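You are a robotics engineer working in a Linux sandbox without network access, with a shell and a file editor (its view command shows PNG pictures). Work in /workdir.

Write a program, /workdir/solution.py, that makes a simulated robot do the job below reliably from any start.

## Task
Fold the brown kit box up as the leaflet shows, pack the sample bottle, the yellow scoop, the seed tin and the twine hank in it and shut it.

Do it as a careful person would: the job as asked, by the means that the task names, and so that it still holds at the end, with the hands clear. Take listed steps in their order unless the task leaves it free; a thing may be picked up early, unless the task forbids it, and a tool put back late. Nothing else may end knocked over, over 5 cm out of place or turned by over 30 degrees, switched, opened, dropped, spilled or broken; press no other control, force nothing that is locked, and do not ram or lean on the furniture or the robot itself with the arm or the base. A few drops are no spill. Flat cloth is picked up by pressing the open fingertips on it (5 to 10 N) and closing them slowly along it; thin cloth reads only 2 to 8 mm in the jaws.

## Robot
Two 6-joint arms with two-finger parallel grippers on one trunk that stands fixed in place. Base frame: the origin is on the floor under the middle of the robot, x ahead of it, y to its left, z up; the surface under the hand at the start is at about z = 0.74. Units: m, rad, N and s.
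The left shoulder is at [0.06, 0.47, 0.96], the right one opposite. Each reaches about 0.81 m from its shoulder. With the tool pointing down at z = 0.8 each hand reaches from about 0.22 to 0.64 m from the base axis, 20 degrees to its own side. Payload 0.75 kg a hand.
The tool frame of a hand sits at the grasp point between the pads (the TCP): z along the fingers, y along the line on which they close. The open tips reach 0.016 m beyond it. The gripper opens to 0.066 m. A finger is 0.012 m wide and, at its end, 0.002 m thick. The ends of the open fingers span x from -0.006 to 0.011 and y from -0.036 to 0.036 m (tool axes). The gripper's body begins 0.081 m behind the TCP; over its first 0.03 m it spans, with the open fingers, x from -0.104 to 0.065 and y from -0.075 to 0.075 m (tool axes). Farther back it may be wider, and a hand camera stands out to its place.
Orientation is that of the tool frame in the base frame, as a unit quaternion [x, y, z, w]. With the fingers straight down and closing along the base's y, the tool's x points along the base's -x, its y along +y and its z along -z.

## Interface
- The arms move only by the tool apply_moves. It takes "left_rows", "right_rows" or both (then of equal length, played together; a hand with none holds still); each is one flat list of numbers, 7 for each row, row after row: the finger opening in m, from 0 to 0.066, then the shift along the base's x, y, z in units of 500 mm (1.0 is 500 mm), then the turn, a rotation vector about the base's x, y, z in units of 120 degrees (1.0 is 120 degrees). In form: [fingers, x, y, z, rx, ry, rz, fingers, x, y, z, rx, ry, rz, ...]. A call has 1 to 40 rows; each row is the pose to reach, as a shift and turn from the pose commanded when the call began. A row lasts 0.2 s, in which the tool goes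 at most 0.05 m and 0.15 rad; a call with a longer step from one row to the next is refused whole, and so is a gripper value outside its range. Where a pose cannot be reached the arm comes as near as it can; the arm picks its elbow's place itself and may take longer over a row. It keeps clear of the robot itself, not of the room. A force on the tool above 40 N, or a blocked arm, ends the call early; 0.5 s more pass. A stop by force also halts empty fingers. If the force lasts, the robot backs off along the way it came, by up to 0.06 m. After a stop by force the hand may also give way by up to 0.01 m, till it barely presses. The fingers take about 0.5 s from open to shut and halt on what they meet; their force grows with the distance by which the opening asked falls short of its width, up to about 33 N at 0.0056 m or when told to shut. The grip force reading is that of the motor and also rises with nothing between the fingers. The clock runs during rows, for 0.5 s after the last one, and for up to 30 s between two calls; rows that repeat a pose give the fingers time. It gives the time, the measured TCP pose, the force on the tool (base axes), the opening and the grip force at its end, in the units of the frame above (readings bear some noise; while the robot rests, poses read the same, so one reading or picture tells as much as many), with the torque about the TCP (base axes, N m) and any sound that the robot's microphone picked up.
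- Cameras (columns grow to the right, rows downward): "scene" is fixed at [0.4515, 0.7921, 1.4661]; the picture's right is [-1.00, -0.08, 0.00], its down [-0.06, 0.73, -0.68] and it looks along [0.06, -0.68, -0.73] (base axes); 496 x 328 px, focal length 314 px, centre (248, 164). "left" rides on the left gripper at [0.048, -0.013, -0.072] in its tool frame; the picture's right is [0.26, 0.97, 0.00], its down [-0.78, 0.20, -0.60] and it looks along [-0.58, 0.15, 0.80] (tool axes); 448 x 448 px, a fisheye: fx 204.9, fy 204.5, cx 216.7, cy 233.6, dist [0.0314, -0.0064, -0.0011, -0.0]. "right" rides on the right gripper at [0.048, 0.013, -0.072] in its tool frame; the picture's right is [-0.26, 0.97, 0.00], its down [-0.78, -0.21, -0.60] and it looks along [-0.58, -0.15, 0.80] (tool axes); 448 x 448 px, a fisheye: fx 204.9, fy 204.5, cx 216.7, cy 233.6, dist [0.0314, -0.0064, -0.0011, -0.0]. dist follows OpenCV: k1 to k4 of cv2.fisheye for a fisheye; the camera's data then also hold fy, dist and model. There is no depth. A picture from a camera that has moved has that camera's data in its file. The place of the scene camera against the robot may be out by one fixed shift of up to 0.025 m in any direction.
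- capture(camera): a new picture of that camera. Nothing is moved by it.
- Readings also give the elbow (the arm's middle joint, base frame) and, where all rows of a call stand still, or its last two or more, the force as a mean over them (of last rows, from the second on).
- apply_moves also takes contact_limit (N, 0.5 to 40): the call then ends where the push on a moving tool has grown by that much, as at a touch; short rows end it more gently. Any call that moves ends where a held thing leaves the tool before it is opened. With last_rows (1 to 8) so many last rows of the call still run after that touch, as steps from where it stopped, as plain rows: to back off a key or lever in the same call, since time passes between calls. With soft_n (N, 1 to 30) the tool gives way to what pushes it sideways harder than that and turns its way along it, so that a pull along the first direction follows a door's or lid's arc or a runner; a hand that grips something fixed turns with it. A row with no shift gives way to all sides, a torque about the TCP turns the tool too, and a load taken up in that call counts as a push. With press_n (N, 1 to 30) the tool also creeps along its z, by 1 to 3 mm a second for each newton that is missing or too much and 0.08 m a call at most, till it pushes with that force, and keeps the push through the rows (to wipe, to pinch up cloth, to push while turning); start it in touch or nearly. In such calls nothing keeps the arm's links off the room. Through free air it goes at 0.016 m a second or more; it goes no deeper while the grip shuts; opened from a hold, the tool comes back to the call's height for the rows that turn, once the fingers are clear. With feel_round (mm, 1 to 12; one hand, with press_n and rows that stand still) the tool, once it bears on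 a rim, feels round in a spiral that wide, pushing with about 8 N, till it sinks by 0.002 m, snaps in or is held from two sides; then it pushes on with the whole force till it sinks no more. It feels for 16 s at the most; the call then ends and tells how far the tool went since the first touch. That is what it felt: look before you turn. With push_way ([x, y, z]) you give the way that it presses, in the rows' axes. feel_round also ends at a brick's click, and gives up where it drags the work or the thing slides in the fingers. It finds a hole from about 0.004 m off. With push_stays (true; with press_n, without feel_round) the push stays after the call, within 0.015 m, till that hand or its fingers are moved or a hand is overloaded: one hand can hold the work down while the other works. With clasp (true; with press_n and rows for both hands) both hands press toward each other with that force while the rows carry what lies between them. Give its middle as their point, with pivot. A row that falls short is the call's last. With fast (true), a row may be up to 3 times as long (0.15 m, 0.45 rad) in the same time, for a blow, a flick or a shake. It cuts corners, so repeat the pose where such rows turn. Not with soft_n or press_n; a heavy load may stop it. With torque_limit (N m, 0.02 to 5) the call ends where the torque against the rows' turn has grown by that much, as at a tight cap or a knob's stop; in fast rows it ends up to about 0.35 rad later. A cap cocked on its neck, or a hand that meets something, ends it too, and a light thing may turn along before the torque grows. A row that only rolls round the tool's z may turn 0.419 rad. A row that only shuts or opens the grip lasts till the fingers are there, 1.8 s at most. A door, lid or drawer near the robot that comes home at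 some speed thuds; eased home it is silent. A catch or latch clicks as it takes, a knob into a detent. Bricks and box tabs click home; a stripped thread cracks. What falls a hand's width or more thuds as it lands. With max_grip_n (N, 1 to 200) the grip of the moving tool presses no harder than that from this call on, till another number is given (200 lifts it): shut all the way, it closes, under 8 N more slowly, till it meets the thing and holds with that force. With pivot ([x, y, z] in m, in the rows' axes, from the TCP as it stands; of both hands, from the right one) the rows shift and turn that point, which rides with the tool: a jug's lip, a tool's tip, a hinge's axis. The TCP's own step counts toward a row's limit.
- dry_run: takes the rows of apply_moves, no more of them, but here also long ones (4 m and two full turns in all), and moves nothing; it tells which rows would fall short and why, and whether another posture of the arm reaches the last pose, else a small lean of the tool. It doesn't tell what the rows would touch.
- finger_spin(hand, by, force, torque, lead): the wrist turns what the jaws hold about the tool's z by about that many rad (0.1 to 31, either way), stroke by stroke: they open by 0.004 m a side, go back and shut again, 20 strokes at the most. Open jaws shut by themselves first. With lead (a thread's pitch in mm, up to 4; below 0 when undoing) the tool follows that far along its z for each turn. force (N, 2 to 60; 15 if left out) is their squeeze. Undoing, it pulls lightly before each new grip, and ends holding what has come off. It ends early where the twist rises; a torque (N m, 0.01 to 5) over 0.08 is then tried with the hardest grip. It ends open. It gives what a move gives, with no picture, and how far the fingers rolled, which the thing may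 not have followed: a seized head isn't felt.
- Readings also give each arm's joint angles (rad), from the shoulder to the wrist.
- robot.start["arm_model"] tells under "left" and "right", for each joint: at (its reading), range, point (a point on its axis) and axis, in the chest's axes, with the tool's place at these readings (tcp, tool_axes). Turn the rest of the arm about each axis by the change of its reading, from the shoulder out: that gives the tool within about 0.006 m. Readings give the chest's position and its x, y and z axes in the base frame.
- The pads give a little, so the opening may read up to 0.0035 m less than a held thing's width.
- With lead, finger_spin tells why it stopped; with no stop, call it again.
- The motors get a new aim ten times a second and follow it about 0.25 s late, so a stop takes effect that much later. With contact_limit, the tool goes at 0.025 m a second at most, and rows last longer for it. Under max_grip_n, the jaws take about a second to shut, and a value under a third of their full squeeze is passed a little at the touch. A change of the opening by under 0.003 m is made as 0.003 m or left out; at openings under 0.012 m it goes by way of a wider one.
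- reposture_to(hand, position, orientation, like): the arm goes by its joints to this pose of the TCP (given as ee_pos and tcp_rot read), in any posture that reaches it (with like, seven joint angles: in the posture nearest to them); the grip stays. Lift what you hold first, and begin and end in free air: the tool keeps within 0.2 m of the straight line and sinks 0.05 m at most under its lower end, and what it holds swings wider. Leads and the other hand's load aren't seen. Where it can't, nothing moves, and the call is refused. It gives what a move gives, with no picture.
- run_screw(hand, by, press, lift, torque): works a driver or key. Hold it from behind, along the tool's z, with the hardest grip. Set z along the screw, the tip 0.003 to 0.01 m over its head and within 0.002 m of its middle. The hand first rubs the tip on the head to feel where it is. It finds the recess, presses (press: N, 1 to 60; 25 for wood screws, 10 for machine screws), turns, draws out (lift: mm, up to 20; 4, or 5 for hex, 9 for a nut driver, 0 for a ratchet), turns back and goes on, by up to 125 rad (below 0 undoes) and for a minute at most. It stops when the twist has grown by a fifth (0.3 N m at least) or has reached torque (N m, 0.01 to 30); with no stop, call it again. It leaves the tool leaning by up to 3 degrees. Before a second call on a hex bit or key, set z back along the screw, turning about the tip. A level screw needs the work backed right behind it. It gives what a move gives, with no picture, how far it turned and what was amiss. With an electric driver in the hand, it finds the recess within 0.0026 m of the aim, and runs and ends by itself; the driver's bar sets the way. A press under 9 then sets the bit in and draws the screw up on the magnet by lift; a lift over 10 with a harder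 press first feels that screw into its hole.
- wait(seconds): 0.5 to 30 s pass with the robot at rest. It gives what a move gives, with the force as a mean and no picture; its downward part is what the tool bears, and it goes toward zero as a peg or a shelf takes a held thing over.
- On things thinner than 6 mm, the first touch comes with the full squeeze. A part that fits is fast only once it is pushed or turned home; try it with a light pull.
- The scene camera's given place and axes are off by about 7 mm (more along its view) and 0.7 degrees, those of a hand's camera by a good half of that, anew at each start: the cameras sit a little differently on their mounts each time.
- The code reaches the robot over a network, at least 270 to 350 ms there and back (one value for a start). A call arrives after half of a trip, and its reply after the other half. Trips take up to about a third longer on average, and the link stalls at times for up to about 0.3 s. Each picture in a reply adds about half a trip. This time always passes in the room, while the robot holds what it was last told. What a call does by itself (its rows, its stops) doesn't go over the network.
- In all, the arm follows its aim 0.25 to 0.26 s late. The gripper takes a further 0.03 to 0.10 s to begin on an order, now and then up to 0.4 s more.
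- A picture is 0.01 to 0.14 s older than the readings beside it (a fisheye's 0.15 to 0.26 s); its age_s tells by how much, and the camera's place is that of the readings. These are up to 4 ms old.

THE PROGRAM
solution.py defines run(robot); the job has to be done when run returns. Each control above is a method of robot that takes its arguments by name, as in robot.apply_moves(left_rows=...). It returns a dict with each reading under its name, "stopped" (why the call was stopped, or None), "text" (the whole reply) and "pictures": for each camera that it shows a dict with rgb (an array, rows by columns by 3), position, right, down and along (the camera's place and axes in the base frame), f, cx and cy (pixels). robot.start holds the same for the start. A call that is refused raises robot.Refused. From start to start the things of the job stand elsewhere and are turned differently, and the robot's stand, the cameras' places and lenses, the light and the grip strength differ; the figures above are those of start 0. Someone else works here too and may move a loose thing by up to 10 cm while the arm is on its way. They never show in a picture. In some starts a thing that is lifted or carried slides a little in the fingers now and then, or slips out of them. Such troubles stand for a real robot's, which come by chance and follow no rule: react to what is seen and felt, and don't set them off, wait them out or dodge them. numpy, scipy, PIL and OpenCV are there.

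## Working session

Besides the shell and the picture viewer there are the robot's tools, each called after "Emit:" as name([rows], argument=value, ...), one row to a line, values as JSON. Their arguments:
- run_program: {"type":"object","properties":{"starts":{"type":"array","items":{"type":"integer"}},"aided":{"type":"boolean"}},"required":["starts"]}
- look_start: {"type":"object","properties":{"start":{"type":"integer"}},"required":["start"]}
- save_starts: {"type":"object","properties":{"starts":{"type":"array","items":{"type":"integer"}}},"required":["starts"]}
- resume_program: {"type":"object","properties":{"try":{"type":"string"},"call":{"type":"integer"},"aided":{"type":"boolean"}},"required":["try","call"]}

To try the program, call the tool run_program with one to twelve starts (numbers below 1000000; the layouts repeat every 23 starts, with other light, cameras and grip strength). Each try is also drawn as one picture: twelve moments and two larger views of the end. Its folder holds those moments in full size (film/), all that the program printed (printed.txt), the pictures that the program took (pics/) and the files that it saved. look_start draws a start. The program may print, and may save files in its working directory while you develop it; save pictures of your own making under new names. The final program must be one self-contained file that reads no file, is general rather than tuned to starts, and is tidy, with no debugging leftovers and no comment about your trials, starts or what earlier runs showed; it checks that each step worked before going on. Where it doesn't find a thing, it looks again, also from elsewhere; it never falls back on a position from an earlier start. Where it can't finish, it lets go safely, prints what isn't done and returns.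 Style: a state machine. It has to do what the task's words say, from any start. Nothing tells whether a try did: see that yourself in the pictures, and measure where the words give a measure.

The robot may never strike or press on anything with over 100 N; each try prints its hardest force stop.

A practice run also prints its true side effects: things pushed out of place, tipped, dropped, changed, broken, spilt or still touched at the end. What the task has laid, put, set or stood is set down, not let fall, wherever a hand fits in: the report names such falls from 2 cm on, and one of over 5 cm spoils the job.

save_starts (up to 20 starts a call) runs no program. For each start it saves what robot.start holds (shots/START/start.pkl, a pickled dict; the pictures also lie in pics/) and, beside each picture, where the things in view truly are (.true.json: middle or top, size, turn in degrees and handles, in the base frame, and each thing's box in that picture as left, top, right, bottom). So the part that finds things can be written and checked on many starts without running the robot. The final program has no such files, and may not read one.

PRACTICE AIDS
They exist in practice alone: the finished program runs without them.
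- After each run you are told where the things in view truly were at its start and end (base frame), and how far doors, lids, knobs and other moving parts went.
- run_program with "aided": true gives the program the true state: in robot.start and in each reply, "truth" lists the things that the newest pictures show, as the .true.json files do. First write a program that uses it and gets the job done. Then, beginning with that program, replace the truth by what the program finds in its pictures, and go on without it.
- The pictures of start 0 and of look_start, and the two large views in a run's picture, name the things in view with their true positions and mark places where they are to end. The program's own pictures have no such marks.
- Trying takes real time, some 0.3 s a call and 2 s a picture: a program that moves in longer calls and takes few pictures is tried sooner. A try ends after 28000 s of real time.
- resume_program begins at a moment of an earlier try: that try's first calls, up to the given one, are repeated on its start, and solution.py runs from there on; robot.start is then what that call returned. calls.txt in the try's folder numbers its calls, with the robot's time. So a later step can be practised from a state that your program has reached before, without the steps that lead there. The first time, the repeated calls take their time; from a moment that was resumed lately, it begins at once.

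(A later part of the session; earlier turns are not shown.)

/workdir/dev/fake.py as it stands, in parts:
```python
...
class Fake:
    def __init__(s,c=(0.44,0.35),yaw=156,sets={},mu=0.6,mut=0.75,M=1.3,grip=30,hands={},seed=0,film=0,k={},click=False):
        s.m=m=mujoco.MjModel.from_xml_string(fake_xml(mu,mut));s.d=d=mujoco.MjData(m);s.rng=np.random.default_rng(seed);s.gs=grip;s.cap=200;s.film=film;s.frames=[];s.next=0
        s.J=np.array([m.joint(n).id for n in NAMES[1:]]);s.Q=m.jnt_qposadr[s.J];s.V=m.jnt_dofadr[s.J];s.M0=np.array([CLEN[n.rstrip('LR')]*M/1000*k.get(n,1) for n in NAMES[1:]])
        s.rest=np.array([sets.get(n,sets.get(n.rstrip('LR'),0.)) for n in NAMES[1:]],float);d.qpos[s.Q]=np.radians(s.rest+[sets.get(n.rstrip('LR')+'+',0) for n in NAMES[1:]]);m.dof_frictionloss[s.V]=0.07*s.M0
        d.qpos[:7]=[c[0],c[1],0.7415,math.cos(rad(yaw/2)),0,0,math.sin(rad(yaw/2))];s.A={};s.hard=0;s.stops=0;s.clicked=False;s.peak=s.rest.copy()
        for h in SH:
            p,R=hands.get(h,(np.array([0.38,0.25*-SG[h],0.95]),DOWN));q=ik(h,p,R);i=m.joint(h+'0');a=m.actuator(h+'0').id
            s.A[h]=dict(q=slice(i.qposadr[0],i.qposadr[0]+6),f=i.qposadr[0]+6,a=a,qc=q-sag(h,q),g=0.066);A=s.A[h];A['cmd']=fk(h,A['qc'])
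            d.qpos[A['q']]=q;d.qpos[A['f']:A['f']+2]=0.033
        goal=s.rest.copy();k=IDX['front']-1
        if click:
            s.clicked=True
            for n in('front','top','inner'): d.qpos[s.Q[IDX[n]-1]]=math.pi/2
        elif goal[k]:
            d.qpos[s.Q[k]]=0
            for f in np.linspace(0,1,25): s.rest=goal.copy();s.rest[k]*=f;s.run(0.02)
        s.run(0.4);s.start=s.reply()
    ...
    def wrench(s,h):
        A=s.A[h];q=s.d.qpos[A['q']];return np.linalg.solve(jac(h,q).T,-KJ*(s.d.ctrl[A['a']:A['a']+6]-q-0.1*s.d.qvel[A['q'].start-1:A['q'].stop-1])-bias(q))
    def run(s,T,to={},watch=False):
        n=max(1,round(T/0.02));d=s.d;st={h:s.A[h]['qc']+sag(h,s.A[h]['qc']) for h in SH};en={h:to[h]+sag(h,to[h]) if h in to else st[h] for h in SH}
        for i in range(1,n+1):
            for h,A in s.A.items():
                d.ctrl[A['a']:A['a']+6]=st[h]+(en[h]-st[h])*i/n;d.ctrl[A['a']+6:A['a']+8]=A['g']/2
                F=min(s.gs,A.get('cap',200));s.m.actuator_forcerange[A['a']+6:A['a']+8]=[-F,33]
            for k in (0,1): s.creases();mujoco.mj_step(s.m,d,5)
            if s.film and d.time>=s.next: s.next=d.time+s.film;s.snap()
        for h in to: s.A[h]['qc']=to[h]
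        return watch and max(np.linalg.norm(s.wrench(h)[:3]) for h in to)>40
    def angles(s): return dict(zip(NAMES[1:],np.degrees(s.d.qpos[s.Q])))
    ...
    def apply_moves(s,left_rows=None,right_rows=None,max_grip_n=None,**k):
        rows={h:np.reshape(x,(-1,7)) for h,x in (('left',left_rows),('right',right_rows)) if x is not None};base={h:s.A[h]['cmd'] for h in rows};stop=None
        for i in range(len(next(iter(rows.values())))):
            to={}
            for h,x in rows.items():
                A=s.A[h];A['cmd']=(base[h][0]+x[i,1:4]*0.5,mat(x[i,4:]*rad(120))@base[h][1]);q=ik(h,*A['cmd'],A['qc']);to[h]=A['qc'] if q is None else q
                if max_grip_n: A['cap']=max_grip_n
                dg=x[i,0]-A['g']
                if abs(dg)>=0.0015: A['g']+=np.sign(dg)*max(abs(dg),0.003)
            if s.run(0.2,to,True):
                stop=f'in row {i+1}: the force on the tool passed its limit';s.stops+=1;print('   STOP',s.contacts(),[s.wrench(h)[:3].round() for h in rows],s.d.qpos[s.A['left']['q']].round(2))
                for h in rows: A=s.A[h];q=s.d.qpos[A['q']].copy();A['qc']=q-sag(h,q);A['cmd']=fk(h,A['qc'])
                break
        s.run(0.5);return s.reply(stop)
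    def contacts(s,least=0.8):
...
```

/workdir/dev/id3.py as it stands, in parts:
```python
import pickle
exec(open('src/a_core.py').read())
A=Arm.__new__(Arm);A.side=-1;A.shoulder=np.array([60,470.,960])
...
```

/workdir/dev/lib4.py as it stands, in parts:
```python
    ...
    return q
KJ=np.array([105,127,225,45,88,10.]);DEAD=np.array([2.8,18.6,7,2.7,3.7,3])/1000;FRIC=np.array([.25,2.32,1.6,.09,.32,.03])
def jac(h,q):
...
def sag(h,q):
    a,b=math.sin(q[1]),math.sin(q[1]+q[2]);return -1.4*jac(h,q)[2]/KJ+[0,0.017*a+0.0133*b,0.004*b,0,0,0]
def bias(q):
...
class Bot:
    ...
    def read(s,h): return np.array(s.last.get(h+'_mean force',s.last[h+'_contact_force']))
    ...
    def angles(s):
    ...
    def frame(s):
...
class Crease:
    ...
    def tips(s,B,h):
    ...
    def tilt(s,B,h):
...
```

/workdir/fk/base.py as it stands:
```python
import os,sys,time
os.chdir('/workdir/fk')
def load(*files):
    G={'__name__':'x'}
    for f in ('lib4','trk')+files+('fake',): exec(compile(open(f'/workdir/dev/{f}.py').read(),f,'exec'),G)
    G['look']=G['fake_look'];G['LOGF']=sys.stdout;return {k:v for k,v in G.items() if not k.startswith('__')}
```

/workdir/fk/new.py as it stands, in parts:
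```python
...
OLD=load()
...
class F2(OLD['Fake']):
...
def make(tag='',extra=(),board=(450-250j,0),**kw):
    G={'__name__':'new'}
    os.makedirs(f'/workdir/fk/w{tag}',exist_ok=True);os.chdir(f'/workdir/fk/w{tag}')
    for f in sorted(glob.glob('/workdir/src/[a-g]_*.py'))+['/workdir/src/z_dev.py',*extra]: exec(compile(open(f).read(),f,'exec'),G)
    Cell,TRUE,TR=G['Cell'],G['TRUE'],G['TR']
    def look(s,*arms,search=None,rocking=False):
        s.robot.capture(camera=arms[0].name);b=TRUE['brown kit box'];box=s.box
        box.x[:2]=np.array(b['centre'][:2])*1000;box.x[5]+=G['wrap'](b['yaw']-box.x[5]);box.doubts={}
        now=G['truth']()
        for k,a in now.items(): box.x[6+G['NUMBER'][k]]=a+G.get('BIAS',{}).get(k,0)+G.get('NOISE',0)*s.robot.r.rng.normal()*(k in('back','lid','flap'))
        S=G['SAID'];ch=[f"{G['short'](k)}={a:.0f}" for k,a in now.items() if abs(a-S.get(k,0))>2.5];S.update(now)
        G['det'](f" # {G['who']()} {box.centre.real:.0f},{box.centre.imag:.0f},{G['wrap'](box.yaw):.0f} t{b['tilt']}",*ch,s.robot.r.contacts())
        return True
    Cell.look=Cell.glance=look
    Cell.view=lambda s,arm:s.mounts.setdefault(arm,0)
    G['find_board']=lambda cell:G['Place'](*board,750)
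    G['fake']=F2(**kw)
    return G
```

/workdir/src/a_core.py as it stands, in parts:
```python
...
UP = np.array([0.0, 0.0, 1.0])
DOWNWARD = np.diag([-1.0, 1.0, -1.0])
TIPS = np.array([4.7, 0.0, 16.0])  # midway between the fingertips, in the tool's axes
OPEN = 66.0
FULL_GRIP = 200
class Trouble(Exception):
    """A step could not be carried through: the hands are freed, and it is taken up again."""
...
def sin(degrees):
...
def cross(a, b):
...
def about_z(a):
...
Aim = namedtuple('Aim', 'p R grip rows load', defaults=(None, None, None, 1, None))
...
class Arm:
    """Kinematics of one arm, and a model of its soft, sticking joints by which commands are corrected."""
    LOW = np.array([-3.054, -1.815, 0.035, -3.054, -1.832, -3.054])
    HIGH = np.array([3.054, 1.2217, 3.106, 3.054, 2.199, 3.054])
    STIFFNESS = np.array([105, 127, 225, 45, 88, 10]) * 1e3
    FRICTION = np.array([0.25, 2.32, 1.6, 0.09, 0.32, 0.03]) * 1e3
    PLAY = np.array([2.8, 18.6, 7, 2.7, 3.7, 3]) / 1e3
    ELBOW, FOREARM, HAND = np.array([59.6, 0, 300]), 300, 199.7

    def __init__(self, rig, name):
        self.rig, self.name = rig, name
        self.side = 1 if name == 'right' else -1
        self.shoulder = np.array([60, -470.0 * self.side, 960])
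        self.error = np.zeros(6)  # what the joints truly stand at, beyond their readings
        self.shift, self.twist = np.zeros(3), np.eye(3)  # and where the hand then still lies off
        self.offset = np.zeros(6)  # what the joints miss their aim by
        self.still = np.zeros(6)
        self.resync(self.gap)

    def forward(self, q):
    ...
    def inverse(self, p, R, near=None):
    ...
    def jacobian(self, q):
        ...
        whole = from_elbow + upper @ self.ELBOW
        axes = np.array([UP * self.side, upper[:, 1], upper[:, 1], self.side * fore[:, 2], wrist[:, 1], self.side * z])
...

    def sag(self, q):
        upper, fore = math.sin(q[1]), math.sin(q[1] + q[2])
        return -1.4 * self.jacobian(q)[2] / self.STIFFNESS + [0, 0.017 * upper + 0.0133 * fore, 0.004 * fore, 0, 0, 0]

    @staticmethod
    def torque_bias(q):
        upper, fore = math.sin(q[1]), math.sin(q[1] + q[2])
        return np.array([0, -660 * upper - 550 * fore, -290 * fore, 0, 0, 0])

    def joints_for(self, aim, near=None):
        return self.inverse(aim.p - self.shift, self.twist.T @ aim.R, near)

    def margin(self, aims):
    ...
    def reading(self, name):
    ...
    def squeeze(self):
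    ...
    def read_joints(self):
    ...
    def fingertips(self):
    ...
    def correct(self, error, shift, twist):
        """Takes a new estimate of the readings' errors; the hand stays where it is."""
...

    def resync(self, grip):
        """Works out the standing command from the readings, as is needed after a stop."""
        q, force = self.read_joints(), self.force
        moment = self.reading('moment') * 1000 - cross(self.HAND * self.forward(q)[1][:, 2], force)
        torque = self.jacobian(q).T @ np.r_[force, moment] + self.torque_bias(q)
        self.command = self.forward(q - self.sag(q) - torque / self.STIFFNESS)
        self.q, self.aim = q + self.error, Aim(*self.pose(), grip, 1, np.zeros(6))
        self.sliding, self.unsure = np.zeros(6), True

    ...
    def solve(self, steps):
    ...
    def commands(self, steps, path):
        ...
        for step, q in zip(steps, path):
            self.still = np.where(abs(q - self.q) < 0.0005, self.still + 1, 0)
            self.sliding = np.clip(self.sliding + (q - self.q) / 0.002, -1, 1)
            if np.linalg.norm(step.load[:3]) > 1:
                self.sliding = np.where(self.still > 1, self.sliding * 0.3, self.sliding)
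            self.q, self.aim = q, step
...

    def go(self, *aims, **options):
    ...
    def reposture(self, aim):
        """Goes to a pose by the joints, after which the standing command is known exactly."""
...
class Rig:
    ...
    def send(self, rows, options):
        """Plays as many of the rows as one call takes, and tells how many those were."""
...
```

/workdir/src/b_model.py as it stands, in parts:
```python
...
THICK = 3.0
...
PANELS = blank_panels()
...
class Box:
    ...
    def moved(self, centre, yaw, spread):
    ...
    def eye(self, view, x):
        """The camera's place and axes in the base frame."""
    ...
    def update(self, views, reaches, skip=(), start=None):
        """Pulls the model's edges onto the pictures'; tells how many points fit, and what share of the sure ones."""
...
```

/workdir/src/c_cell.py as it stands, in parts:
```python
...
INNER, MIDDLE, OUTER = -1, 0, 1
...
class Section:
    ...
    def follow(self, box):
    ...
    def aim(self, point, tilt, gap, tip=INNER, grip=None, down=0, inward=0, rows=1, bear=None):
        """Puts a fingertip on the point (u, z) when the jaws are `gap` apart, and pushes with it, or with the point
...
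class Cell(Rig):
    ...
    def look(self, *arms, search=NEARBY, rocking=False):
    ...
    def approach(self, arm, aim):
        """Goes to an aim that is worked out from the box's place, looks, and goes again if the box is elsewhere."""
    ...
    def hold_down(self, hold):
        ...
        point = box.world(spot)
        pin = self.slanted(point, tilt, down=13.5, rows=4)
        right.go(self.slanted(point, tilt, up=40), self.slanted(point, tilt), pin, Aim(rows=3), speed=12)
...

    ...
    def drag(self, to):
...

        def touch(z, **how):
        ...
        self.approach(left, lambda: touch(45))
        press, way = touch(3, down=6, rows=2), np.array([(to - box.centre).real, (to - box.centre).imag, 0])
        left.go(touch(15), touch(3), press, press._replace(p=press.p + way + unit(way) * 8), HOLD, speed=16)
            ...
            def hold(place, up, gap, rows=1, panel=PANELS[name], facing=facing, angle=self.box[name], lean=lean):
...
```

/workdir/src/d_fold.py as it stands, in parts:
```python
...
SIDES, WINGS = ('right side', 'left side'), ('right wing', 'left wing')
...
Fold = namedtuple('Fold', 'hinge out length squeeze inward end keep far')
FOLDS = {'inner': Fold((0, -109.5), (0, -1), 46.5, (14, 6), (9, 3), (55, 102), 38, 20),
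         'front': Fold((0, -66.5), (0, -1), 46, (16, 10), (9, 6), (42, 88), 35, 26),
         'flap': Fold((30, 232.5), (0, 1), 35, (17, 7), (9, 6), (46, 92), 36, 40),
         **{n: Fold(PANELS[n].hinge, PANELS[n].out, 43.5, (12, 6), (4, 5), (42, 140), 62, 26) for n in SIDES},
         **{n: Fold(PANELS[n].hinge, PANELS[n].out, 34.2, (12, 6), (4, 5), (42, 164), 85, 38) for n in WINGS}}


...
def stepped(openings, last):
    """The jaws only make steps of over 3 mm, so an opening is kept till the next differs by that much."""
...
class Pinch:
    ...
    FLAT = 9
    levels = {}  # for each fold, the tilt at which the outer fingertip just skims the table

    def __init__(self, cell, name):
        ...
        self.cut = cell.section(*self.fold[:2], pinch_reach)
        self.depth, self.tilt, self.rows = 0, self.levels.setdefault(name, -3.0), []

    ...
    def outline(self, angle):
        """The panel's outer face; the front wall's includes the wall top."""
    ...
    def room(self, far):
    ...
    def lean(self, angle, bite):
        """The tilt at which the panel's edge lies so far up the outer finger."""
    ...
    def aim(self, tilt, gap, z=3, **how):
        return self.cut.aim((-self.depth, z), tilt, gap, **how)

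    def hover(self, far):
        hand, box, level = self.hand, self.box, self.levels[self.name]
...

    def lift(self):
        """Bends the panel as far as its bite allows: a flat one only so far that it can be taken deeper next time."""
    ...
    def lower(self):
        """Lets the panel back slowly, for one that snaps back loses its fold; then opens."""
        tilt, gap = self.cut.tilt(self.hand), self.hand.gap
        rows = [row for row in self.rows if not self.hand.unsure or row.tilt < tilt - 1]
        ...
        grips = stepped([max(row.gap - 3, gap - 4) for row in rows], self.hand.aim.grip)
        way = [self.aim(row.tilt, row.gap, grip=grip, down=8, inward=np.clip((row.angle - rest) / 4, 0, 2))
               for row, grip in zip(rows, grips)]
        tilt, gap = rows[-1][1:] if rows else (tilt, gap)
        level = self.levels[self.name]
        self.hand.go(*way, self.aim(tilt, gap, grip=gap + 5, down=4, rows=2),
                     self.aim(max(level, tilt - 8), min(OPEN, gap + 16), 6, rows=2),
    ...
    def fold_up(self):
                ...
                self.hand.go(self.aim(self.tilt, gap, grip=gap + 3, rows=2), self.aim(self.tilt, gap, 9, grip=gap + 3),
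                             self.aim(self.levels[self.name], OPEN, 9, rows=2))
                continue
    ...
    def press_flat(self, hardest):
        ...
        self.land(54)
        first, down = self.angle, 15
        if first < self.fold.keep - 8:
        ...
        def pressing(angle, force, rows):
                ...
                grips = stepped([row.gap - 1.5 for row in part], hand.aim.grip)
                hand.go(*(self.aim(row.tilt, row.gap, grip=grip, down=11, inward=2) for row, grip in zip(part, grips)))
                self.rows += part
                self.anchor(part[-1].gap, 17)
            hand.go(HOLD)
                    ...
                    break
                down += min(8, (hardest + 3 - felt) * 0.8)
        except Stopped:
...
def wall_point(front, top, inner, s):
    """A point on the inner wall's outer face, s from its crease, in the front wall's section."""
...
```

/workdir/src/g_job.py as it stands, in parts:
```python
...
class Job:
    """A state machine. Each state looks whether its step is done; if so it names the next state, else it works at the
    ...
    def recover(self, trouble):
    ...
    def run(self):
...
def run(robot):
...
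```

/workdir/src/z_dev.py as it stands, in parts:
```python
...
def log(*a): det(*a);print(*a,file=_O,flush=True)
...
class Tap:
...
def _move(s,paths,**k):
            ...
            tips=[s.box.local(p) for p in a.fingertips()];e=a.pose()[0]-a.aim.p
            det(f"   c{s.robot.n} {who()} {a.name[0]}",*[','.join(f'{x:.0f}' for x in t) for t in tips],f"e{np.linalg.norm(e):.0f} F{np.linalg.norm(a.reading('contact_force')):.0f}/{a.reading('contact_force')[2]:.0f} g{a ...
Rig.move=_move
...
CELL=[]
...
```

```bash
cd /workdir; cp -r src src_069; python - <<'E'
import re
def sub(f,a,b,n=1):
    s=open(f).read();assert s.count(a)>=1,(f,a);open(f,'w').write(s.replace(a,b) if n==0 else s.replace(a,b,n))
sub('dev/lib4.py','KJ=np.array([105,127,225,45,88,10.]);DEAD=np.array([2.8,18.6,7,2.7,3.7,3])/1000;FRIC=np.array([.25,2.32,1.6,.09,.32,.03])','KJ=np.array([162,185,325,67,115,13.]);DEAD=np.array([2.8,18.6,7,2.7,3.7,3])/1000;FRIC=KJ*DEAD;SHOWN=np.array([.25,2.32,1.6,.09,.32,.03])')
sub('dev/lib4.py','-1.4*jac','-2.0*jac')
sub('dev/fake.py',"""        A=s.A[h];q=s.d.qpos[A['q']];return np.linalg.solve(jac(h,q).T,-KJ*(s.d.ctrl[A['a']:A['a']+6]-q-0.1*s.d.qvel[A['q'].start-1:A['q'].stop-1])-bias(q))""",
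"""        A=s.A[h];q=s.d.qpos[A['q']];w=np.linalg.solve(jac(h,q).T,-s.shown*SHOWN*A.get('z',0)-bias(q));w[3:]*=0.1
        return s.true(h)+w
    def true(s,h):
        d=s.d;w=np.zeros(6);f=np.zeros(6);own=s.own.setdefault(h,[g for g in range(s.m.ngeom) if s.m.geom(g).name.startswith(h)]);p=d.body(h).xpos
        on=np.isin(d.contact.geom,own)
        for i in np.flatnonzero(on[:,0]!=on[:,1]):
            c=d.contact[i];mujoco.mj_contactForce(s.m,d,i,f);F=c.frame.reshape(3,3).T@f[:3]*(1 if on[i,1] else -1);w+=np.r_[F,np.cross(c.pos-p,F)]
        return w""")
sub('dev/fake.py',"s.gs=grip;","s.gs=grip;s.own={};s.shown=shown;s.top=0;")
sub('dev/fake.py',"k={},click=False)","k={},click=False,shown=1.15)")
sub('dev/fake.py',"""            if s.film and d.time>=s.next""","""            for h,A in s.A.items(): q=d.qpos[A['q']].copy();A['z']=np.clip(A.get('z',0)+(q-A.get('q0',q))/2e-4,-1,1);A['q0']=q
            if s.film and d.time>=s.next""")
sub('dev/fake.py',"        return watch and max(np.linalg.norm(s.wrench(h)[:3]) for h in to)>40","        F=max(np.linalg.norm(s.wrench(h)[:3]) for h in to) if watch else 0;s.top=max(s.top,F);return F>39")
sub('dev/fake.py',"stop=f'in row {i+1}","stop=f'in row {i+1}")
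f='src/a_core.py'
sub(f,"""    STIFFNESS = np.array([105, 127, 225, 45, 88, 10]) * 1e3
    FRICTION = np.array([0.25, 2.32, 1.6, 0.09, 0.32, 0.03]) * 1e3
""","""    STIFFNESS = np.array([162, 185, 325, 67, 115, 13]) * 1e3
""")
sub(f,"return -1.4 * self.jacobian","return -2 * self.jacobian")
sub(f,"""    @staticmethod
    def torque_bias(q):
        upper, fore = math.sin(q[1]), math.sin(q[1] + q[2])
        return np.array([0, -660 * upper - 550 * fore, -290 * fore, 0, 0, 0])

""","")
sub(f,'''        """Works out the standing command from the readings, as is needed after a stop."""
        q, force = self.read_joints(), self.force
        moment = self.reading('moment') * 1000 - cross(self.HAND * self.forward(q)[1][:, 2], force)
        torque = self.jacobian(q).T @ np.r_[force, moment] + self.torque_bias(q)
        self.command = self.forward(q - self.sag(q) - torque / self.STIFFNESS)
''','''        """Works out the standing command after a stop, which leaves the hand barely pressing."""
        q = self.read_joints()
        self.command = self.forward(q - self.sag(q))
''')
sub(f,'''    def resync(self, grip):''','''    def displace(self, shift):
        """Moves the standing aim to where a hand that is held fast really is."""
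        self.aim = self.aim._replace(p=self.aim.p + shift)
        self.q = self.solve([self.aim])[0]

    def resync(self, grip):''')
f='src/c_cell.py'
sub(f,'down=13.5','down=19');sub(f,'touch(3, down=6,','touch(3, down=8,')
f='src/d_fold.py';s=open(f).read()
a=s.index("    def hover(self, far):");b=s.index("    def lift(self):")
s=s[:a]+'''    def level(self, gap):
        """The tilt at which the outer fingertip just clears the table while the inner one stands on the card."""
        return -math.degrees((THICK - 0.45) / gap)

    def hover(self, far):
        hand, box = self.hand, self.box

        def above():
            self.cut.follow(box)
            self.depth, height = self.room(far), max(25, self.outline(self.angle)[-1, 1] + 15)
            if self.name == 'front':
                edge = wall_point(box['front'], box['top'], box['inner'], 42)
                self.depth, height = min(self.depth, 58 - max(edge[0], 0)), max(edge[1] + 25, 70)
            return self.aim(0, OPEN, height)

        self.cell.approach(hand, above)
        way = [above(), self.aim(0, OPEN, 9 + 21 * sin(self.angle) * (self.name == 'front'))]
        self.depth = self.room(far)
        hand.go(*way, self.aim(0, OPEN, 8, rows=1 + 3 * (self.name == 'front')), speed=14)

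    def land(self, far):
        self.cut.follow(self.box)
        self.depth, self.tilt, self.rows = self.room(far), self.level(OPEN) + 4 * (self.angle <= self.FLAT), []
        self.hand.go(self.aim(self.tilt, OPEN, 8), self.aim(self.tilt, OPEN), self.aim(self.tilt, OPEN, down=16, rows=2),
                     HOLD, speed=8)
        self.cell.look(self.hand)
        self.cut.follow(self.box)
        u, z = self.cut.tips(self.hand)[0]
        if abs(z - 3) > 6 or u > -5:
            raise Trouble('the fingertip missed the card')
        self.depth = -u
        self.anchor(OPEN)

    def anchor(self, gap):
        """Takes the inner fingertip's place as the pivot. Where it has drifted, it has taken the box along."""
        hand, cut, before = self.hand, self.cut, self.cut.origin
        tip = hand.fingertips()[::cut.facing][0]
        hand.displace(tip - hand.aim.p - hand.aim.R @ (TIPS - [0, cut.facing * gap / 2, 0]))
        cut.origin = tip + cut.out * self.depth - UP * THICK
        if self.rows and not self.cell.pin:
            self.box.moved(self.box.centre + complex(*(cut.origin - before)[:2]), self.box.yaw, 3)

    def feel_table(self):
        """Rocks over onto the outer fingertip: the heights at which the two touch tell how the hand is truly tilted."""
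        card = self.cut.tips(self.hand)[0][1]
        rocked = self.cut.aim((OPEN - self.depth, 0), self.skew - 7, OPEN, OUTER, down=14, rows=3)
        self.hand.go(rocked, HOLD)
        self.skew = self.skews[self.name] = math.degrees((self.cut.tips(self.hand)[1][1] + THICK - card) / OPEN)

    def bite(self):
        """Shuts on the edge of a panel that lies nearly flat, as low down as can be. Tells whether it has hold."""
        hand, fold, edge = self.hand, self.fold, self.outline(max(self.angle, 0))[:, 0].max()
        self.feel_table()
        gap = min(self.depth + edge, OPEN - 3.1)
        self.tilt = self.level(gap)
        hand.go(self.aim(self.level(OPEN), OPEN, down=PP['N'], rows=2), self.aim(self.tilt, gap, down=PP['N'], inward=fold.inward[0]), HOLD)
        self.tilt += self.level(gap) + self.skew - self.cut.tilt(hand)
        hand.go(self.aim(self.tilt, gap, down=PP['N'], inward=fold.inward[0]), Aim(grip=gap - 9), HOLD, grip_n=fold.squeeze[0])
        if hand.squeeze < 0.6 * fold.squeeze[0] or hand.gap - edge < 4:
            return False
        self.depth = hand.gap - edge + 1
        self.anchor(hand.gap + 1)
        return True

    def roll_up(self, start, angles):
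        """Rolls through these angles, the jaws asked to shut further than the panel lets them."""
        fold, (first, bite, extra) = self.fold, start
        rows = [self.row(a, self.lean(a, bite + np.clip((a - 55) * 0.12, 0, max(0, 14 - bite)))
                         + extra * max(0, 1 - (a - first) / 70)) for a in angles]
        deep = first > self.FLAT
        grips = stepped([min(row.gap - (np.interp(row.angle, [65, 100], [6, 3]) if deep else 11), self.hand.aim.grip)
                         for row in rows], self.hand.aim.grip)
        downs = np.interp(angles, [20, 55, 90], [PP['N'], PP['N2'], PP['N3']])
        aims = [self.aim(row.tilt, row.gap, grip=grip, down=down, inward=np.interp(row.angle, [130, 160], [fold.inward[deep], 1.5]))
                for row, grip, down in zip(rows, grips, downs)]
        self.hand.go(aims[0], *([Aim(rows=3)] if deep and not self.rows else []), *aims[1:], grip_n=fold.squeeze[deep])
        self.rows += rows
        self.anchor(rows[-1].gap)

'''+s[b:]
open(f,'w').write(s)
sub(f,"    levels = {}  # for each fold, the tilt at which the outer fingertip just skims the table\n","    skews = {}  # for each fold, how much more the hand seems to be tilted than it is\n")
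sub(f,"self.depth, self.tilt, self.rows = 0, self.levels.setdefault(name, -3.0), []","self.depth, self.tilt, self.skew, self.rows = 0, 0, self.skews.get(name, 0), []")
sub(f,"return self.cut.aim((-self.depth, z), tilt, gap, **how)","return self.cut.aim((-self.depth, z), tilt + self.skew, gap, **how)")
sub(f,"tilt, gap = self.cut.tilt(self.hand), self.hand.gap","tilt, gap = self.cut.tilt(self.hand) - self.skew, self.hand.gap")
sub(f,"level = self.levels[self.name]\n","level = self.level(OPEN)\n")
sub(f,"down=8, inward=np.clip((row.angle - rest) / 4, 0, 2)","down=10, inward=np.clip((row.angle - rest) / 4, 0, 2.5)")
sub(f,"self.aim(self.levels[self.name], OPEN, 9, rows=2))","self.aim(0, OPEN, 9, rows=2), grip_n=FULL_GRIP)")
sub(f,"first, down = self.angle, 15","first, down = self.angle, 21")
sub(f,"grip=grip, down=11, inward=2)","grip=grip, down=14, inward=2.5)")
sub(f,"self.anchor(part[-1].gap, 17)","self.anchor(part[-1].gap)")
sub(f,"down += min(8, (hardest + 3 - felt) * 0.8)","down += min(10, hardest + 3 - felt)")
sub(f,"""FOLDS = {'inner': Fold((0, -109.5), (0, -1), 46.5, (14, 6), (9, 3), (55, 102), 38, 20),
         'front': Fold((0, -66.5), (0, -1), 46, (16, 10), (9, 6), (42, 88), 35, 26),
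         'flap': Fold((30, 232.5), (0, 1), 35, (17, 7), (9, 6), (46, 92), 36, 40),
         **{n: Fold(PANELS[n].hinge, PANELS[n].out, 43.5, (12, 6), (4, 5), (42, 140), 62, 26) for n in SIDES},
         **{n: Fold(PANELS[n].hinge, PANELS[n].out, 34.2, (12, 6), (4, 5), (42, 164), 85, 38) for n in WINGS}}
""","""FOLDS = {'inner': Fold((0, -109.5), (0, -1), 46.5, (14, 6), (11, 4), (55, 102), 38, 20),
         'front': Fold((0, -66.5), (0, -1), 46, (16, 10), (11, 7), (42, 88), 35, 26),
         'flap': Fold((30, 232.5), (0, 1), 35, (17, 7), (11, 7), (46, 92), 36, 40),
         **{n: Fold(PANELS[n].hinge, PANELS[n].out, 43.5, (12, 6), (6, 6), (42, 140), 62, 26) for n in SIDES},
         **{n: Fold(PANELS[n].hinge, PANELS[n].out, 34.2, (12, 6), (6, 6), (42, 164), 85, 38) for n in WINGS}}
PP = dict(N=20, N2=17, N3=15)
""")
E
cat > fk/n6.py <<'E'
# folds from flat till kept, under random conditions; prints sets after each fold_up, stops, time
import sys,io,contextlib;sys.path.insert(0,'/workdir/fk')
from new import *
from multiprocessing import Pool
BEFORE={'inner':dict(side=84,fear=86),'front':dict(side=84,fear=86,inner=48,top=5),'flap':dict(side=88,fear=88,bear=85,wing=88,front=90,top=90,inner=90)}
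PLACE={'right side':[((.48,.25),72),((.48,.30),115)],'right wing':[((.60,.22),72),((.58,.36),115)],'inner':[((.442,.343),155)],'front':[((.442,.343),155)],'flap':[((.38,.205),-16)]}
def world(seed,place,sets,P,click=False,**kw):
    r=np.random.default_rng(seed);c,yaw=place
    W=dict(M=r.uniform(1.1,1.7),mut=r.uniform(.55,.75),mu=r.uniform(.5,.65),k=dict(top=r.uniform(.96,1.1)),shown=r.uniform(1,1.25));W.update(kw)
    G=make(f'p{os.getpid()}',c=c,yaw=yaw,sets=sets,click=click,**W);F=G['FOLDS']
    for n in F: F[n]=F[n]._replace(**{k:v for k,v in P.items() if k in F[n]._fields and n==P.get('name',n)})
    G.get('PP',{}).update(P)
    job=G['Job'](G['Tap'](G['fake']));cell=job.cell;G['CELL'].append(cell);cell.look(cell.left);L=cell.left
    L.unsure=False;L.command=G['fake'].A['left']['cmd'][0]*1000,G['fake'].A['left']['cmd'][1]
    q=L.inverse(np.array([470,400,760.]),G['DOWNWARD']);e=np.radians(r.normal(size=6)*[0,.2,.3,1.2,1,.7])*P.get('err',1)
    L.correct(e,L.forward(q)[0]-L.forward(q+e)[0]+r.normal(size=3)*[1,1,1.5]*P.get('err',1),np.eye(3))
    cell.bring=lambda *a:0;cell.board=G['Place'](450-250j,0,750)
    return G,job,cell
def one(a):
    P,name,seed=a;out=[]
    with contextlib.redirect_stdout(io.StringIO()):
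        G,job,cell=world(seed,PLACE[name][seed%len(PLACE[name])],BEFORE.get(name,{}),P,name=='flap')
        for k in range(3):
            try:
                if name in BEFORE: cell.hold_down(G['BY_RIDGE' if name=='flap' else 'BY_FLAP'])
                G['Pinch'](cell,name).fold_up()
            except G['Trouble'] as t: out.append('X');job.recover(t)
            a=G['bend'](cell.box,name);out.append(f"{a:.0f}"+(f"(T{cell.box['top']:.0f})" if name in('inner','front') else ''))
            if a>=G['FOLDS'][name].keep: break
    if P.get('show'): print(open('det.txt').read())
    return '>'.join(out)+'!'*G['fake'].stops,G['fake'].top,G['fake'].d.time
def study(sets,name,seeds=range(6)):
    with Pool(2) as pool:
        for P in sets:
            r=pool.map(one,[(P,name,s) for s in seeds],1)
            print(name,' '.join(x[0] for x in r),f'F{np.mean([x[1] for x in r]):.0f} t{np.mean([x[2] for x in r]):.0f}',P,flush=True)
if __name__=='__main__': exec(sys.argv[1])
E
grep -n "THICK" src/b_model.py | head -2; time python fk/n6.py "[study([{}],n) for n in PLACE]" 2>&1 | tail -12
```

```text
83:THICK = 3.0
127:        corners, bounds = np.array(panel.corners, float), [(0, 0, 1, THICK), (0, 0, -1, 0)]
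right side 49>70! 50>72! 77 X>0>X>0>X>0!!! 76 76 F38 t59 {}
right wing 92 92 X>4>X>4>X>4!!! X>0>X>0>X>0!!! 93 92 F35 t50 {}
inner 35(T35)>46(T46) 36(T0)>48(T0) 40(T40) 0(T0)>0(T0)>0(T0) 43(T43) 0(T0)>0(T0)>0(T0) F29 t142 {}
front 0(T5)>0(T5)>-0(T5) 0(T5)>0(T5)>X>0(T5)!!!! 0(T5)>X>0(T5)>X>0(T5)!!!! X>0(T5)>X>0(T5)>2(T5)!!!!!! X>0(T5)>0(T5)>X>0(T5)!!!! X>0(T5)>X>0(T5)>0(T5)!!!!!! F50 t117 {}
flap 36 44 X>3>45!! 40 39 35>47 F34 t61 {}
real	1m8.474s
user	2m5.571s
sys	0m0.399s
```

```bash
cd /workdir; python fk/n6.py "study([dict(show=1)],'right side',[3])" | head -12 | cut -c1-110;python fk/n6.py "study([dict(show=1)],'right side',[0])" | head -26 | cut -c1-110; python fk/n6.py "study([dict(show=1)],'front',[0])" | head -14 | cut -c1-110
```

```text
right side X>0>X>0>X>0!!! F43 t79 {'show': 1}
 # world 480,300,115 t0 
   c2 hover l 82,0,25 148,0,25 e0 F6/6 g66.0/66/0
 # hover 480,300,115 t0 
   c4 hover l 82,-0,8 148,-0,8 e0 F7/6 g66.0/66/0
   c5 land l 83,2,0 149,1,3 e3 F17/15 g65.9/66/0
 # land 480,300,115 t0 base-Lf-1:14
   c7 feel_table l 81,3,7 146,4,-1 e4 F14/8 g65.4/66/0
   c8 bite l 85,3,0 148,2,-0 e3 F34/29 g63.1/62/3
   c9 bite l 90,3,0 145,3,-1 e4 F19/17 g54.8/53/5
  ! stopped in row 2: the force on the tool passed its limit
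   c10 fold_up l 85,2,1 144,2,-1 e0 F12/4 g59.2/59/0
right side 49>70! F42 t77 {'show': 1}
 # world 480,250,72 t0 
   c2 hover l 82,0,24 148,0,24 e1 F7/5 g66.0/66/0
 # hover 480,250,72 t0 
   c4 hover l 82,0,8 148,0,8 e0 F7/5 g66.0/66/0
   c5 land l 81,1,2 147,1,4 e1 F17/17 g66.0/66/0
 # land 480,250,72 t0 base-Lf-1:15
   c7 feel_table l 83,1,7 148,2,-0 e1 F29/20 g65.7/66/0
   c8 bite l 83,2,2 145,2,-0 e2 F24/12 g62.1/63/0
   c9 bite l 84,2,2 142,1,-0 e1 F20/17 g58.4/54/12
   c10 roll_up l 84,1,3 131,1,13 e5 F20/20 g47.4/48/0
   c11 lower l 84,2,8 150,2,6 e0 F18/3 g66.0/66/0
 # fold_up 479,247,72 t0 rs=3 
   c13 land l 81,-0,2 147,-0,5 e1 F19/15 g66.0/66/0
 # land 479,247,72 t0 base-Lf-1:15
   c15 feel_table l 82,1,7 148,1,-0 e1 F29/20 g66.0/66/0
   c16 bite l 83,1,2 145,1,-0 e1 F24/12 g62.1/63/0
   c17 bite l 83,1,2 143,1,-0 e1 F21/17 g59.3/54/12
   c18 roll_up l 86,1,3 137,0,12 e1 F18/12 g52.1/49/10
   c19 roll_up l 82,1,3 122,1,22 e7 F26/20 g44.3/46/0
   c20 lower l 84,1,9 149,1,7 e1 F14/0 g64.5/66/0
 # fold_up 477,242,72 t0 
   c22 land l 82,1,2 147,1,5 e1 F17/17 g64.4/66/0
 # land 477,242,72 t0 base-Lf-1:15
   c24 feel_table l 84,1,7 147,2,-0 e1 F29/20 g64.2/66/0
   c25 bite l 84,2,2 145,1,-0 e1 F24/12 g60.8/63/0
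front 0(T5)>0(T5)>-0(T5) F38 t173 {'show': 1}
 # world 442,343,155 t0 T=5 I=48 rs=84 rfe=86 ls=84 lfe=86 
   c2 rise l 4,144,193 31,84,193 e0 F2/-1 g66.0/66/0
   c4 hold_down r -204,596,194 -176,536,194 e0 F3/-1 g66.0/66/0
   c6 hold_down r -16,247,45 14,247,45 e2 F5/4 g30.0/30/0
 # hold_down 442,343,155 t0 
   c8 hold_down r -16,246,6 14,246,6 e1 F30/24 g30.0/30/0
hold_down  c1 t0+11 
   c9 hover l 0,-85,70 0,-151,70 e0 F15/3 g66.0/66/0
 # hover 442,343,155 t0 flap-Rf1:9 flap-Rf-1:10
   c11 hover l -1,-59,11 -1,-125,11 e6 F19/-5 g66.0/66/0
   c12 land l 1,-58,2 1,-124,5 e5 F16/15 g66.0/66/0
 # land 442,343,155 t0 T=10 I=65 base-Lf-1:14 inner-Lf1:3 flap-Rf1:9 flap-Rf-1:10
   c14 feel_table l 2,-60,8 2,-125,-0 e1 F27/21 g65.7/66/0
```

```bash
cd /workdir; cat > fk/n7.py <<'E'
import sys;sys.path.insert(0,'/workdir/fk')
from new import *
G=make('i',c=(0.47,0.3),yaw=0);globals().update({k:v for k,v in G.items() if k[0]!='_'})
job=Job(Tap(fake));c=job.cell;CELL.append(c);L=c.left
L.reposture(Aim(np.array([470,340.0,800]),about_z(-0.3)@DOWNWARD))
def step(d,rows=1,hold=2):
    p,R=L.command;d=np.array(d,float);c.send({L:[(p+d*(k+1)/rows,R,30) for k in range(rows)]+[(p+d,R,30)]*hold},{})
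    print(f"{L.command[0][2]-756:.0f}:{L.forward(L.read_joints())[0][2]-756:.1f}/{L.force[2]:.0f}/{fake.true('left')[2]:.0f}",end=' ')
for d in (-10,4,4,4,4,4,4,-4,-4,-4,-4,-4,-4): step((0,0,d))
print();step((0,0,752-L.command[0][2]),4)
for d in (-4,-4,-4,0,8,8,8,-8,-8,8): step((0,0,d))
E
python fk/n7.py; echo; grep -o 'frictionloss="{FRIC.*' dev/fake.py | cut -c1-120; grep -o 'priority="1".*' dev/fake.py | cut -c1-200
```

```text
45:43.2/6/0 49:43.0/4/0 53:43.0/4/0 57:43.0/-1/0 61:43.2/-8/0 65:45.0/-9/0 69:48.6/-9/0 65:48.7/-7/0 61:48.7/-7/0 57:48.7/-3/0 53:48.5/5/0 49:47.0/6/0 45:43.4/6/0 
-4:3.2/23/24 -8:3.2/26/30 -12:3.2/29/35 -16:3.2/33/41 -16:3.2/32/39 -8:3.3/18/25 0:3.3/6/13 8:3.2/-1/5 0:3.2/13/17 -8:3.2/24/30 0:3.2/8/15 
frictionloss="{FRIC[i]}" solimpfriction="0.99 0.999 0.001"/>'
priority="1" friction="{mut}"/></body>'
```

```bash
cd /workdir; sed -i "s|^    print(f\"{L.command.*|    q=L.read_joints();print(f\"{L.command[0][2]-756:.0f}\",((L.inverse(*L.command,q)-q)*1000)[[1,2,4]].round(),L.force[[0,2]].round(),fake.true('left')[[0,2]].round())|; s|^for d in (-10,4.*|step((0,0,-10))|" fk/n7.py; python fk/n7.py | sed 's/  */ /g; s/\. / /g; s/\.]/]/g'
```

```text
45 [-5 1 -4] [3 6] [0 0]

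-4 [ 15 2 -22] [ 0 23] [-9 24]
-8 [ 25 2 -29] [ 0 26] [-12 30]
-12 [ 35 1 -35] [-0 29] [-15 35]
-16 [ 45 -0 -40] [-2 33] [-18 41]
-16 [ 45 -0 -37] [-1 32] [-16 39]
-8 [ 25 1 -18] [ 6 18] [-7 25]
0 [6 2 0] [7 6] [-0 13]
8 [-12 2 4] [ 7 -1] [1 5]
0 [ 6 2 -14] [ 8 12] [-5 17]
-8 [ 25 1 -29] [ 2 24] [-12 30]
0 [ 7 2 -11] [12 8] [-3 15]
```

```bash
cd /workdir; cat > fk/n8.py <<'E'
import sys,pickle,io,contextlib;sys.path.insert(0,'/workdir/fk')
from new import *
from multiprocessing import Pool
O=OLD;DATA={}
for s,c,yaw in((3,(.421,.289),-76),(10,(.365,.327),30)): DATA[s]=c,yaw,[(d['qc'],d['qc']-d['q'],d['f']) for d in pickle.load(open(f'/workdir/runs/071_start{s}/log.pkl','rb'))[5:-1] if d['tag'] not in('yaw','roll')]
R=O['Rz'](-0.3)@O['DOWN'];D=[]
for l in open('/workdir/runs/070_start0/out.txt').read().split('\n')[12:28]:
    v=[float(x) for x in re.findall(r'-?\d+\.?\d*',l)];D.append((O['ik']('left',np.array([.47,.34,.756+v[0]/1000]),R),np.array([np.nan,v[2],v[3],np.nan,v[4],np.nan])/1000,np.array(v[8:11])))
DATA[0]=(.47,.252),-11,D
def sim(a):
    x,s=a;c,yaw,D=DATA[s];O['KJ'][:]=[x[0],x[1],x[2],x[3],x[4],13];O['FRIC'][:]=O['KJ']*O['DEAD']
    # the reading's height offset at contact is taken out by moving the command
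    dz={3:0,10:-0.0005,0:0}[s]
    def fix(q): p,R=O['fk']('left',q);return O['ik']('left',p+[0,0,dz],R,q)
    f=F2(c=c,yaw=yaw,mu=x[5],mut=x[6],shown=x[7],hands={'left':O['fk']('left',D[0][0])});out=[]
    for k,(qc,dq,F) in enumerate(D):
        f.run(0.8 if k==1 else 0.2,{'left':fix(qc)});f.run(1.3);e=(f.A['left']['qc']-f.d.qpos[f.A['left']['q']]-dq)*1000
        out.append(np.r_[np.nan_to_num(e[:5])/2,(f.wrench('left')[:3]-F)/[6,1.5,2.5]])
    return np.array(out)
if __name__=='__main__':
  with Pool(2) as pool:
    x=np.array([162,185,310,67,160,.55,.62,1.])
    for it in range(4):
        X=[x]+[x*(1+0.1*np.eye(8)[k]) for k in range(8)];r=pool.map(sim,[(y,s) for y in X for s in DATA],1);r=[np.vstack(r[3*k:3*k+3]) for k in range(9)]
        print(x.round(2).tolist(),np.sqrt((r[0]**2).mean(0)).round(1),flush=True)
        J=np.array([(y-r[0]).ravel()/0.1 for y in r[1:]]).T;x=x*(1+np.clip(np.linalg.solve(J.T@J+50*np.eye(8),-J.T@r[0].ravel()),-.3,.3))
    print(x.round(2).tolist())
E
python -c "
import pickle
print([round(d['p'][2]-756,1) for d in pickle.load(open('runs/071_start3/log.pkl','rb'))[6:12]])"; time python fk/n8.py
```

```text
[np.float64(1.2), np.float64(1.1), np.float64(1.0), np.float64(1.2), np.float64(1.2), np.float64(1.2)]
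[162.0, 185.0, 310.0, 67.0, 160.0, 0.55, 0.62, 1.0] [5.2 1.5 2.2 4.3 5.7 1.  2.8 2.2]
[128.52, 188.39, 313.73, 66.7, 158.05, 0.62, 0.66, 0.7] [4.1 1.5 2.  3.5 5.6 0.8 2.3 2. ]
[126.79, 194.38, 303.55, 68.24, 160.92, 0.65, 0.71, 0.65] [3.3 1.4 1.9 2.8 5.6 0.8 2.  1.9]
[129.92, 202.89, 301.52, 69.27, 170.49, 0.63, 0.72, 0.62] [3.3 1.3 1.9 2.8 5.6 0.8 2.2 2. ]
[130.27, 215.21, 301.41, 68.94, 182.62, 0.69, 0.65, 0.63]
real	3m30.270s
user	6m37.860s
sys	0m0.089s
```

```bash
cd /workdir; cat > dev/ed.py <<'E'
def sub(f,a,b,n=1):
    s=open(f).read();assert s.count(a)>=1,(f,a);open(f,'w').write(s.replace(a,b) if n==0 else s.replace(a,b,n))
def between(f,a,b,new):
    s=open(f).read();i=s.index(a);j=s.index(b,i) if b else len(s);open(f,'w').write(s[:i]+new+s[j:])
E
python - <<'E'
import sys;sys.path.insert(0,'dev')
from ed import *
sub('dev/lib4.py','[162,185,325,67,115,13.]','[162,200,305,67,165,13.]')
sub('src/a_core.py','[162, 185, 325, 67, 115, 13]','[162, 200, 305, 67, 165, 13]')
sub('src/a_core.py',"""            self.still = np.where(abs(q - self.q) < 0.0005, self.still + 1, 0)
""","")
sub('src/a_core.py',"np.where(self.still > 1, self.sliding * 0.3, self.sliding)","np.where(abs(q - self.q) < 0.0003, self.sliding * 0.3, self.sliding)")
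sub('src/a_core.py',"        self.still = np.zeros(6)\n","")
sub('src/z_dev.py',"""*[','.join(f'{x:.0f}' for x in t) for t in tips]""","""*[f'{t[0]:.0f},{t[1]:.0f},{t[2]:.{int(t[2]<5)}f}' for t in tips]""")
sub('src/z_dev.py',"""if OPT.get('lid') else []))""","""if OPT.get('lid') else []),OPT.get('more',str)())""")
sub('fk/new.py',"    return G\n","    G['OPT']['more']=lambda:' '.join(f'{k[0]}{a:.0f}' for k,a in G['fake'].angles().items() if k in G.get('WATCH',()))+' '+re.sub(r'\\S+-Rf\\S+ ?','',G['fake'].contacts())\n    return G\n")
sub('fk/n6.py',"mut=r.uniform(.55,.75),mu=r.uniform(.5,.65)","mut=r.uniform(.6,.75),mu=r.uniform(.55,.7)")
sub('fk/n6.py',"shown=r.uniform(1,1.25)","shown=r.uniform(.9,1.15)")
sub('fk/n6.py',"        for k in range(3):\n","        G['WATCH']={'right side':['sideR'],'right wing':['wingR'],'flap':['flap']}.get(name,['front','top','inner'])\n        for k in range(3):\n")
E
python fk/n6.py "study([dict(show=1)],'right side',[3])" | sed -n '5,12p' | cut -c1-130;python fk/n6.py "study([dict(show=1)],'right side',[0])" | sed -n '5,19p' | cut -c1-130
```

```text
   c4 hover l 82,-0,8 148,-0,8 e0 F6/5 g66.0/66/0 s0 
   c5 land l 83,2,0.4 149,2,2.8 e3 F17/15 g66.0/66/0 s0 base-Lf-1:14
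 # land 480,300,115 t0 base-Lf-1:13
   c7 feel_table l 81,3,7 146,4,-1.1 e3 F15/13 g65.6/66/0 s0 
   c8 bite l 85,3,0.3 148,3,-0.4 e3 F32/28 g63.0/62/3 s0 
   c9 bite l 90,3,0.3 144,3,-0.6 e3 F19/18 g54.7/53/5 s0 base-Lf-1:4
   c10 fold_up l 83,2,6 149,2,7 e1 F8/-8 g66.0/66/0 s0 
   c11 land l 83,2,0.6 149,2,4.5 e3 F18/16 g65.9/66/0 s0 base-Lf-1:13
   c4 hover l 82,0,8 148,0,8 e0 F6/4 g66.0/66/0 s0 
   c5 land l 82,1,1.8 148,1,3.9 e1 F19/18 g66.0/66/0 s0 base-Lf-1:15
 # land 480,250,72 t0 base-Lf-1:15
   c7 feel_table l 83,2,7 148,2,-0.4 e1 F27/19 g65.7/66/0 s0 
   c8 bite l 83,2,1.6 145,2,-0.2 e2 F23/13 g62.1/63/0 s0 base-Lf-1:20
   c9 bite l 84,2,1.6 143,1,-0.2 e1 F22/15 g59.1/54/12 s0 base-Lf-1:21 sideR-Lf1:15
   c10 roll_up l 87,1,2.7 139,1,14 e1 F21/19 g53.5/49/12 s18 base-Lf-1:15 sideR-Lf1:17
   c11 roll_up l 84,2,3.2 123,2,24 e5 F24/19 g44.0/46/0 s12 base-Lf-1:15
   c12 lower l 84,2,8 150,2,6 e0 F16/3 g66.0/66/0 s12 
 # fold_up 479,248,72 t0 rs=12 
   c14 land l 81,1,1.6 147,1,-0.3 e2 F23/19 g66.0/66/0 s12 base-Lf-1:15
 # land 479,248,72 t0 base-Lf-1:15
   c16 roll_up l 81,1,2.1 140,0,7 e2 F22/10 g59.8/57/6 s22 base-Lf-1:17 sideR-Lf1:9
   c17 roll_up l 79,0,3.2 127,0,28 e3 F27/21 g53.9/54/1 s54 base-Lf-1:15 sideR-Lf1:7
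   c18 roll_up l 80,1,3.4 117,0,35 e1 F26/19 g48.1/46/6 s74 base-Lf-1:5 sideR-Lf1:13
```

```bash
cd /workdir; python - <<'E'
import sys;sys.path.insert(0,'dev')
from ed import *
f='src/d_fold.py'
between(f,"    def feel_table(self):","    def bite(self):",'''    def rock(self, tip, span):
        """Stands on one fingertip, and tells how high that seems to be."""
        point = (-self.depth, THICK) if tip == INNER else (OPEN - self.depth, 0)
        self.hand.go(self.cut.aim(point, self.skew + self.level(OPEN) - tip * span, OPEN, tip, down=14, rows=2), HOLD)
        return self.cut.tips(self.hand)[tip == OUTER][1], self.cut.tilt(self.hand)

    def feel_table(self):
        """Rocks from the card to the table: the heights at which the fingertips touch tell the hand's true tilt."""
        for span in (1.4,) if self.name in self.skews else (4, 1.2):
            rise, turn = np.subtract(self.rock(OUTER, span), self.rock(INNER, span))
            self.skew = self.skews[self.name] = math.degrees((rise + THICK) / (OPEN + 170 * math.radians(turn)))

''')
sub(f,"self.level(OPEN) + 4 * (self.angle <= self.FLAT), []","self.level(OPEN) + 1.5, []")
sub(f,"""        hand.go(self.aim(self.level(OPEN), OPEN, down=PP['N'], rows=2), self.aim(self.tilt, gap, down=PP['N'], inward=fold.inward[0]), HOLD)""","""        hand.go(self.aim(self.tilt, gap, down=PP['N'], inward=fold.inward[0]), HOLD)""")
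sub('dev/fake.py',"            if s.run(0.2,to,True):\n","            hit=s.run(0.2,to,True)\n            if getattr(s,'trace',0): s.trace(s)\n            if hit:\n")
sub('fk/n6.py',"        for k in range(3):\n","""        if P.get('trace'): G['fake'].trace=lambda f:G['job'].cell.robot.n in P['trace'] and G['det']('      ',G['OPT']['more'](),tips(G,cell));G['job']=job
        for k in range(3):
""")
sub('fk/n6.py',"def one(a):","""def tips(G,cell):
    f=G['fake'];b=f.d.body('left');R=b.xmat.reshape(3,3);B=f.d.body('base');g=f.d.qpos[f.A['left']['f']];Rb=B.xmat.reshape(3,3)
    return ' '.join(','.join(f'{x:.1f}' for x in Rb.T@(b.xpos+R@[.0047,k*g,.016]-B.xpos)*1000+[0,0,1.5]) for k in(-1,1))+' F'+','.join(f'{x:.0f}' for x in Rb.T@f.true('left')[:3])
def one(a):""")
E
python fk/n6.py "study([dict(show=1,trace=(13,14))],'right side',[0])" | sed -n '12,36p' | cut -c1-130 | sed 's/^ *//'
```

```text
fold_up right side psi87 r467 c1 t0+10 TROUBLE in row 2: the force on the tool passed its limit
RECOVER in row 2: the force on the tool passed its limit
c10 rise l 82,2,70 148,2,68 e1 F8/-8 g66.0/66/0 s0 
c11 rise r -539,-65,194 -477,-45,194 e0 F5/-2 g66.0/66/0 s0 
s0  83.2,3.1,90.9 149.1,4.3,87.9 F0,0,0
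s0  83.1,2.9,125.8 149.0,4.0,122.9 F0,0,0
s0  83.0,3.2,161.0 148.9,4.2,158.0 F0,0,0
c13 overlook l 82,2,176 148,2,174 e1 F8/-8 g66.0/66/0 s0 
c15 overlook l -24,89,169 41,77,169 e5 F17/-0 g66.0/66/0 s0 
# survey 480,250,72 t0 
survey  c12 t17+4 
c17 hover l 82,-0,27 148,-0,28 e2 F6/5 g66.0/66/0 s0 
# hover 480,250,72 t0 
c19 hover l 82,-0,9 148,-0,10 e1 F6/4 g66.0/66/0 s0 
c20 land l 81,2,1.7 147,1,2.1 e2 F17/17 g66.0/66/0 s0 base-Lf-1:14
# land 480,250,72 t0 base-Lf-1:14
c22 rock l 82,1,2.4 147,2,-0.4 e1 F16/14 g65.9/66/0 s0 
c23 rock l 81,2,1.7 147,2,1.8 e0 F19/6 g66.0/66/0 s0 base-Lf-1:13
c24 bite l 81,2,1.6 144,2,0.2 e1 F25/21 g62.5/63/0 s0 base-Lf-1:17 sideR-Lf1:1
c25 bite l 82,2,1.6 143,2,0.1 e1 F27/22 g61.4/54/12 s0 base-Lf-1:18 sideR-Lf1:15
c26 roll_up l 86,2,2.7 134,2,13 e2 F21/20 g49.4/51/0 s4 base-Lf-1:17
c27 lower l 82,2,9 147,2,7 e1 F16/3 g65.4/66/0 s4 
# fold_up 479,248,72 t0 rs=4 
c29 land l 82,1,1.7 147,1,2.0 e2 F18/16 g65.4/66/0 s4 base-Lf-1:14
# land 479,248,72 t0 base-Lf-1:14
```

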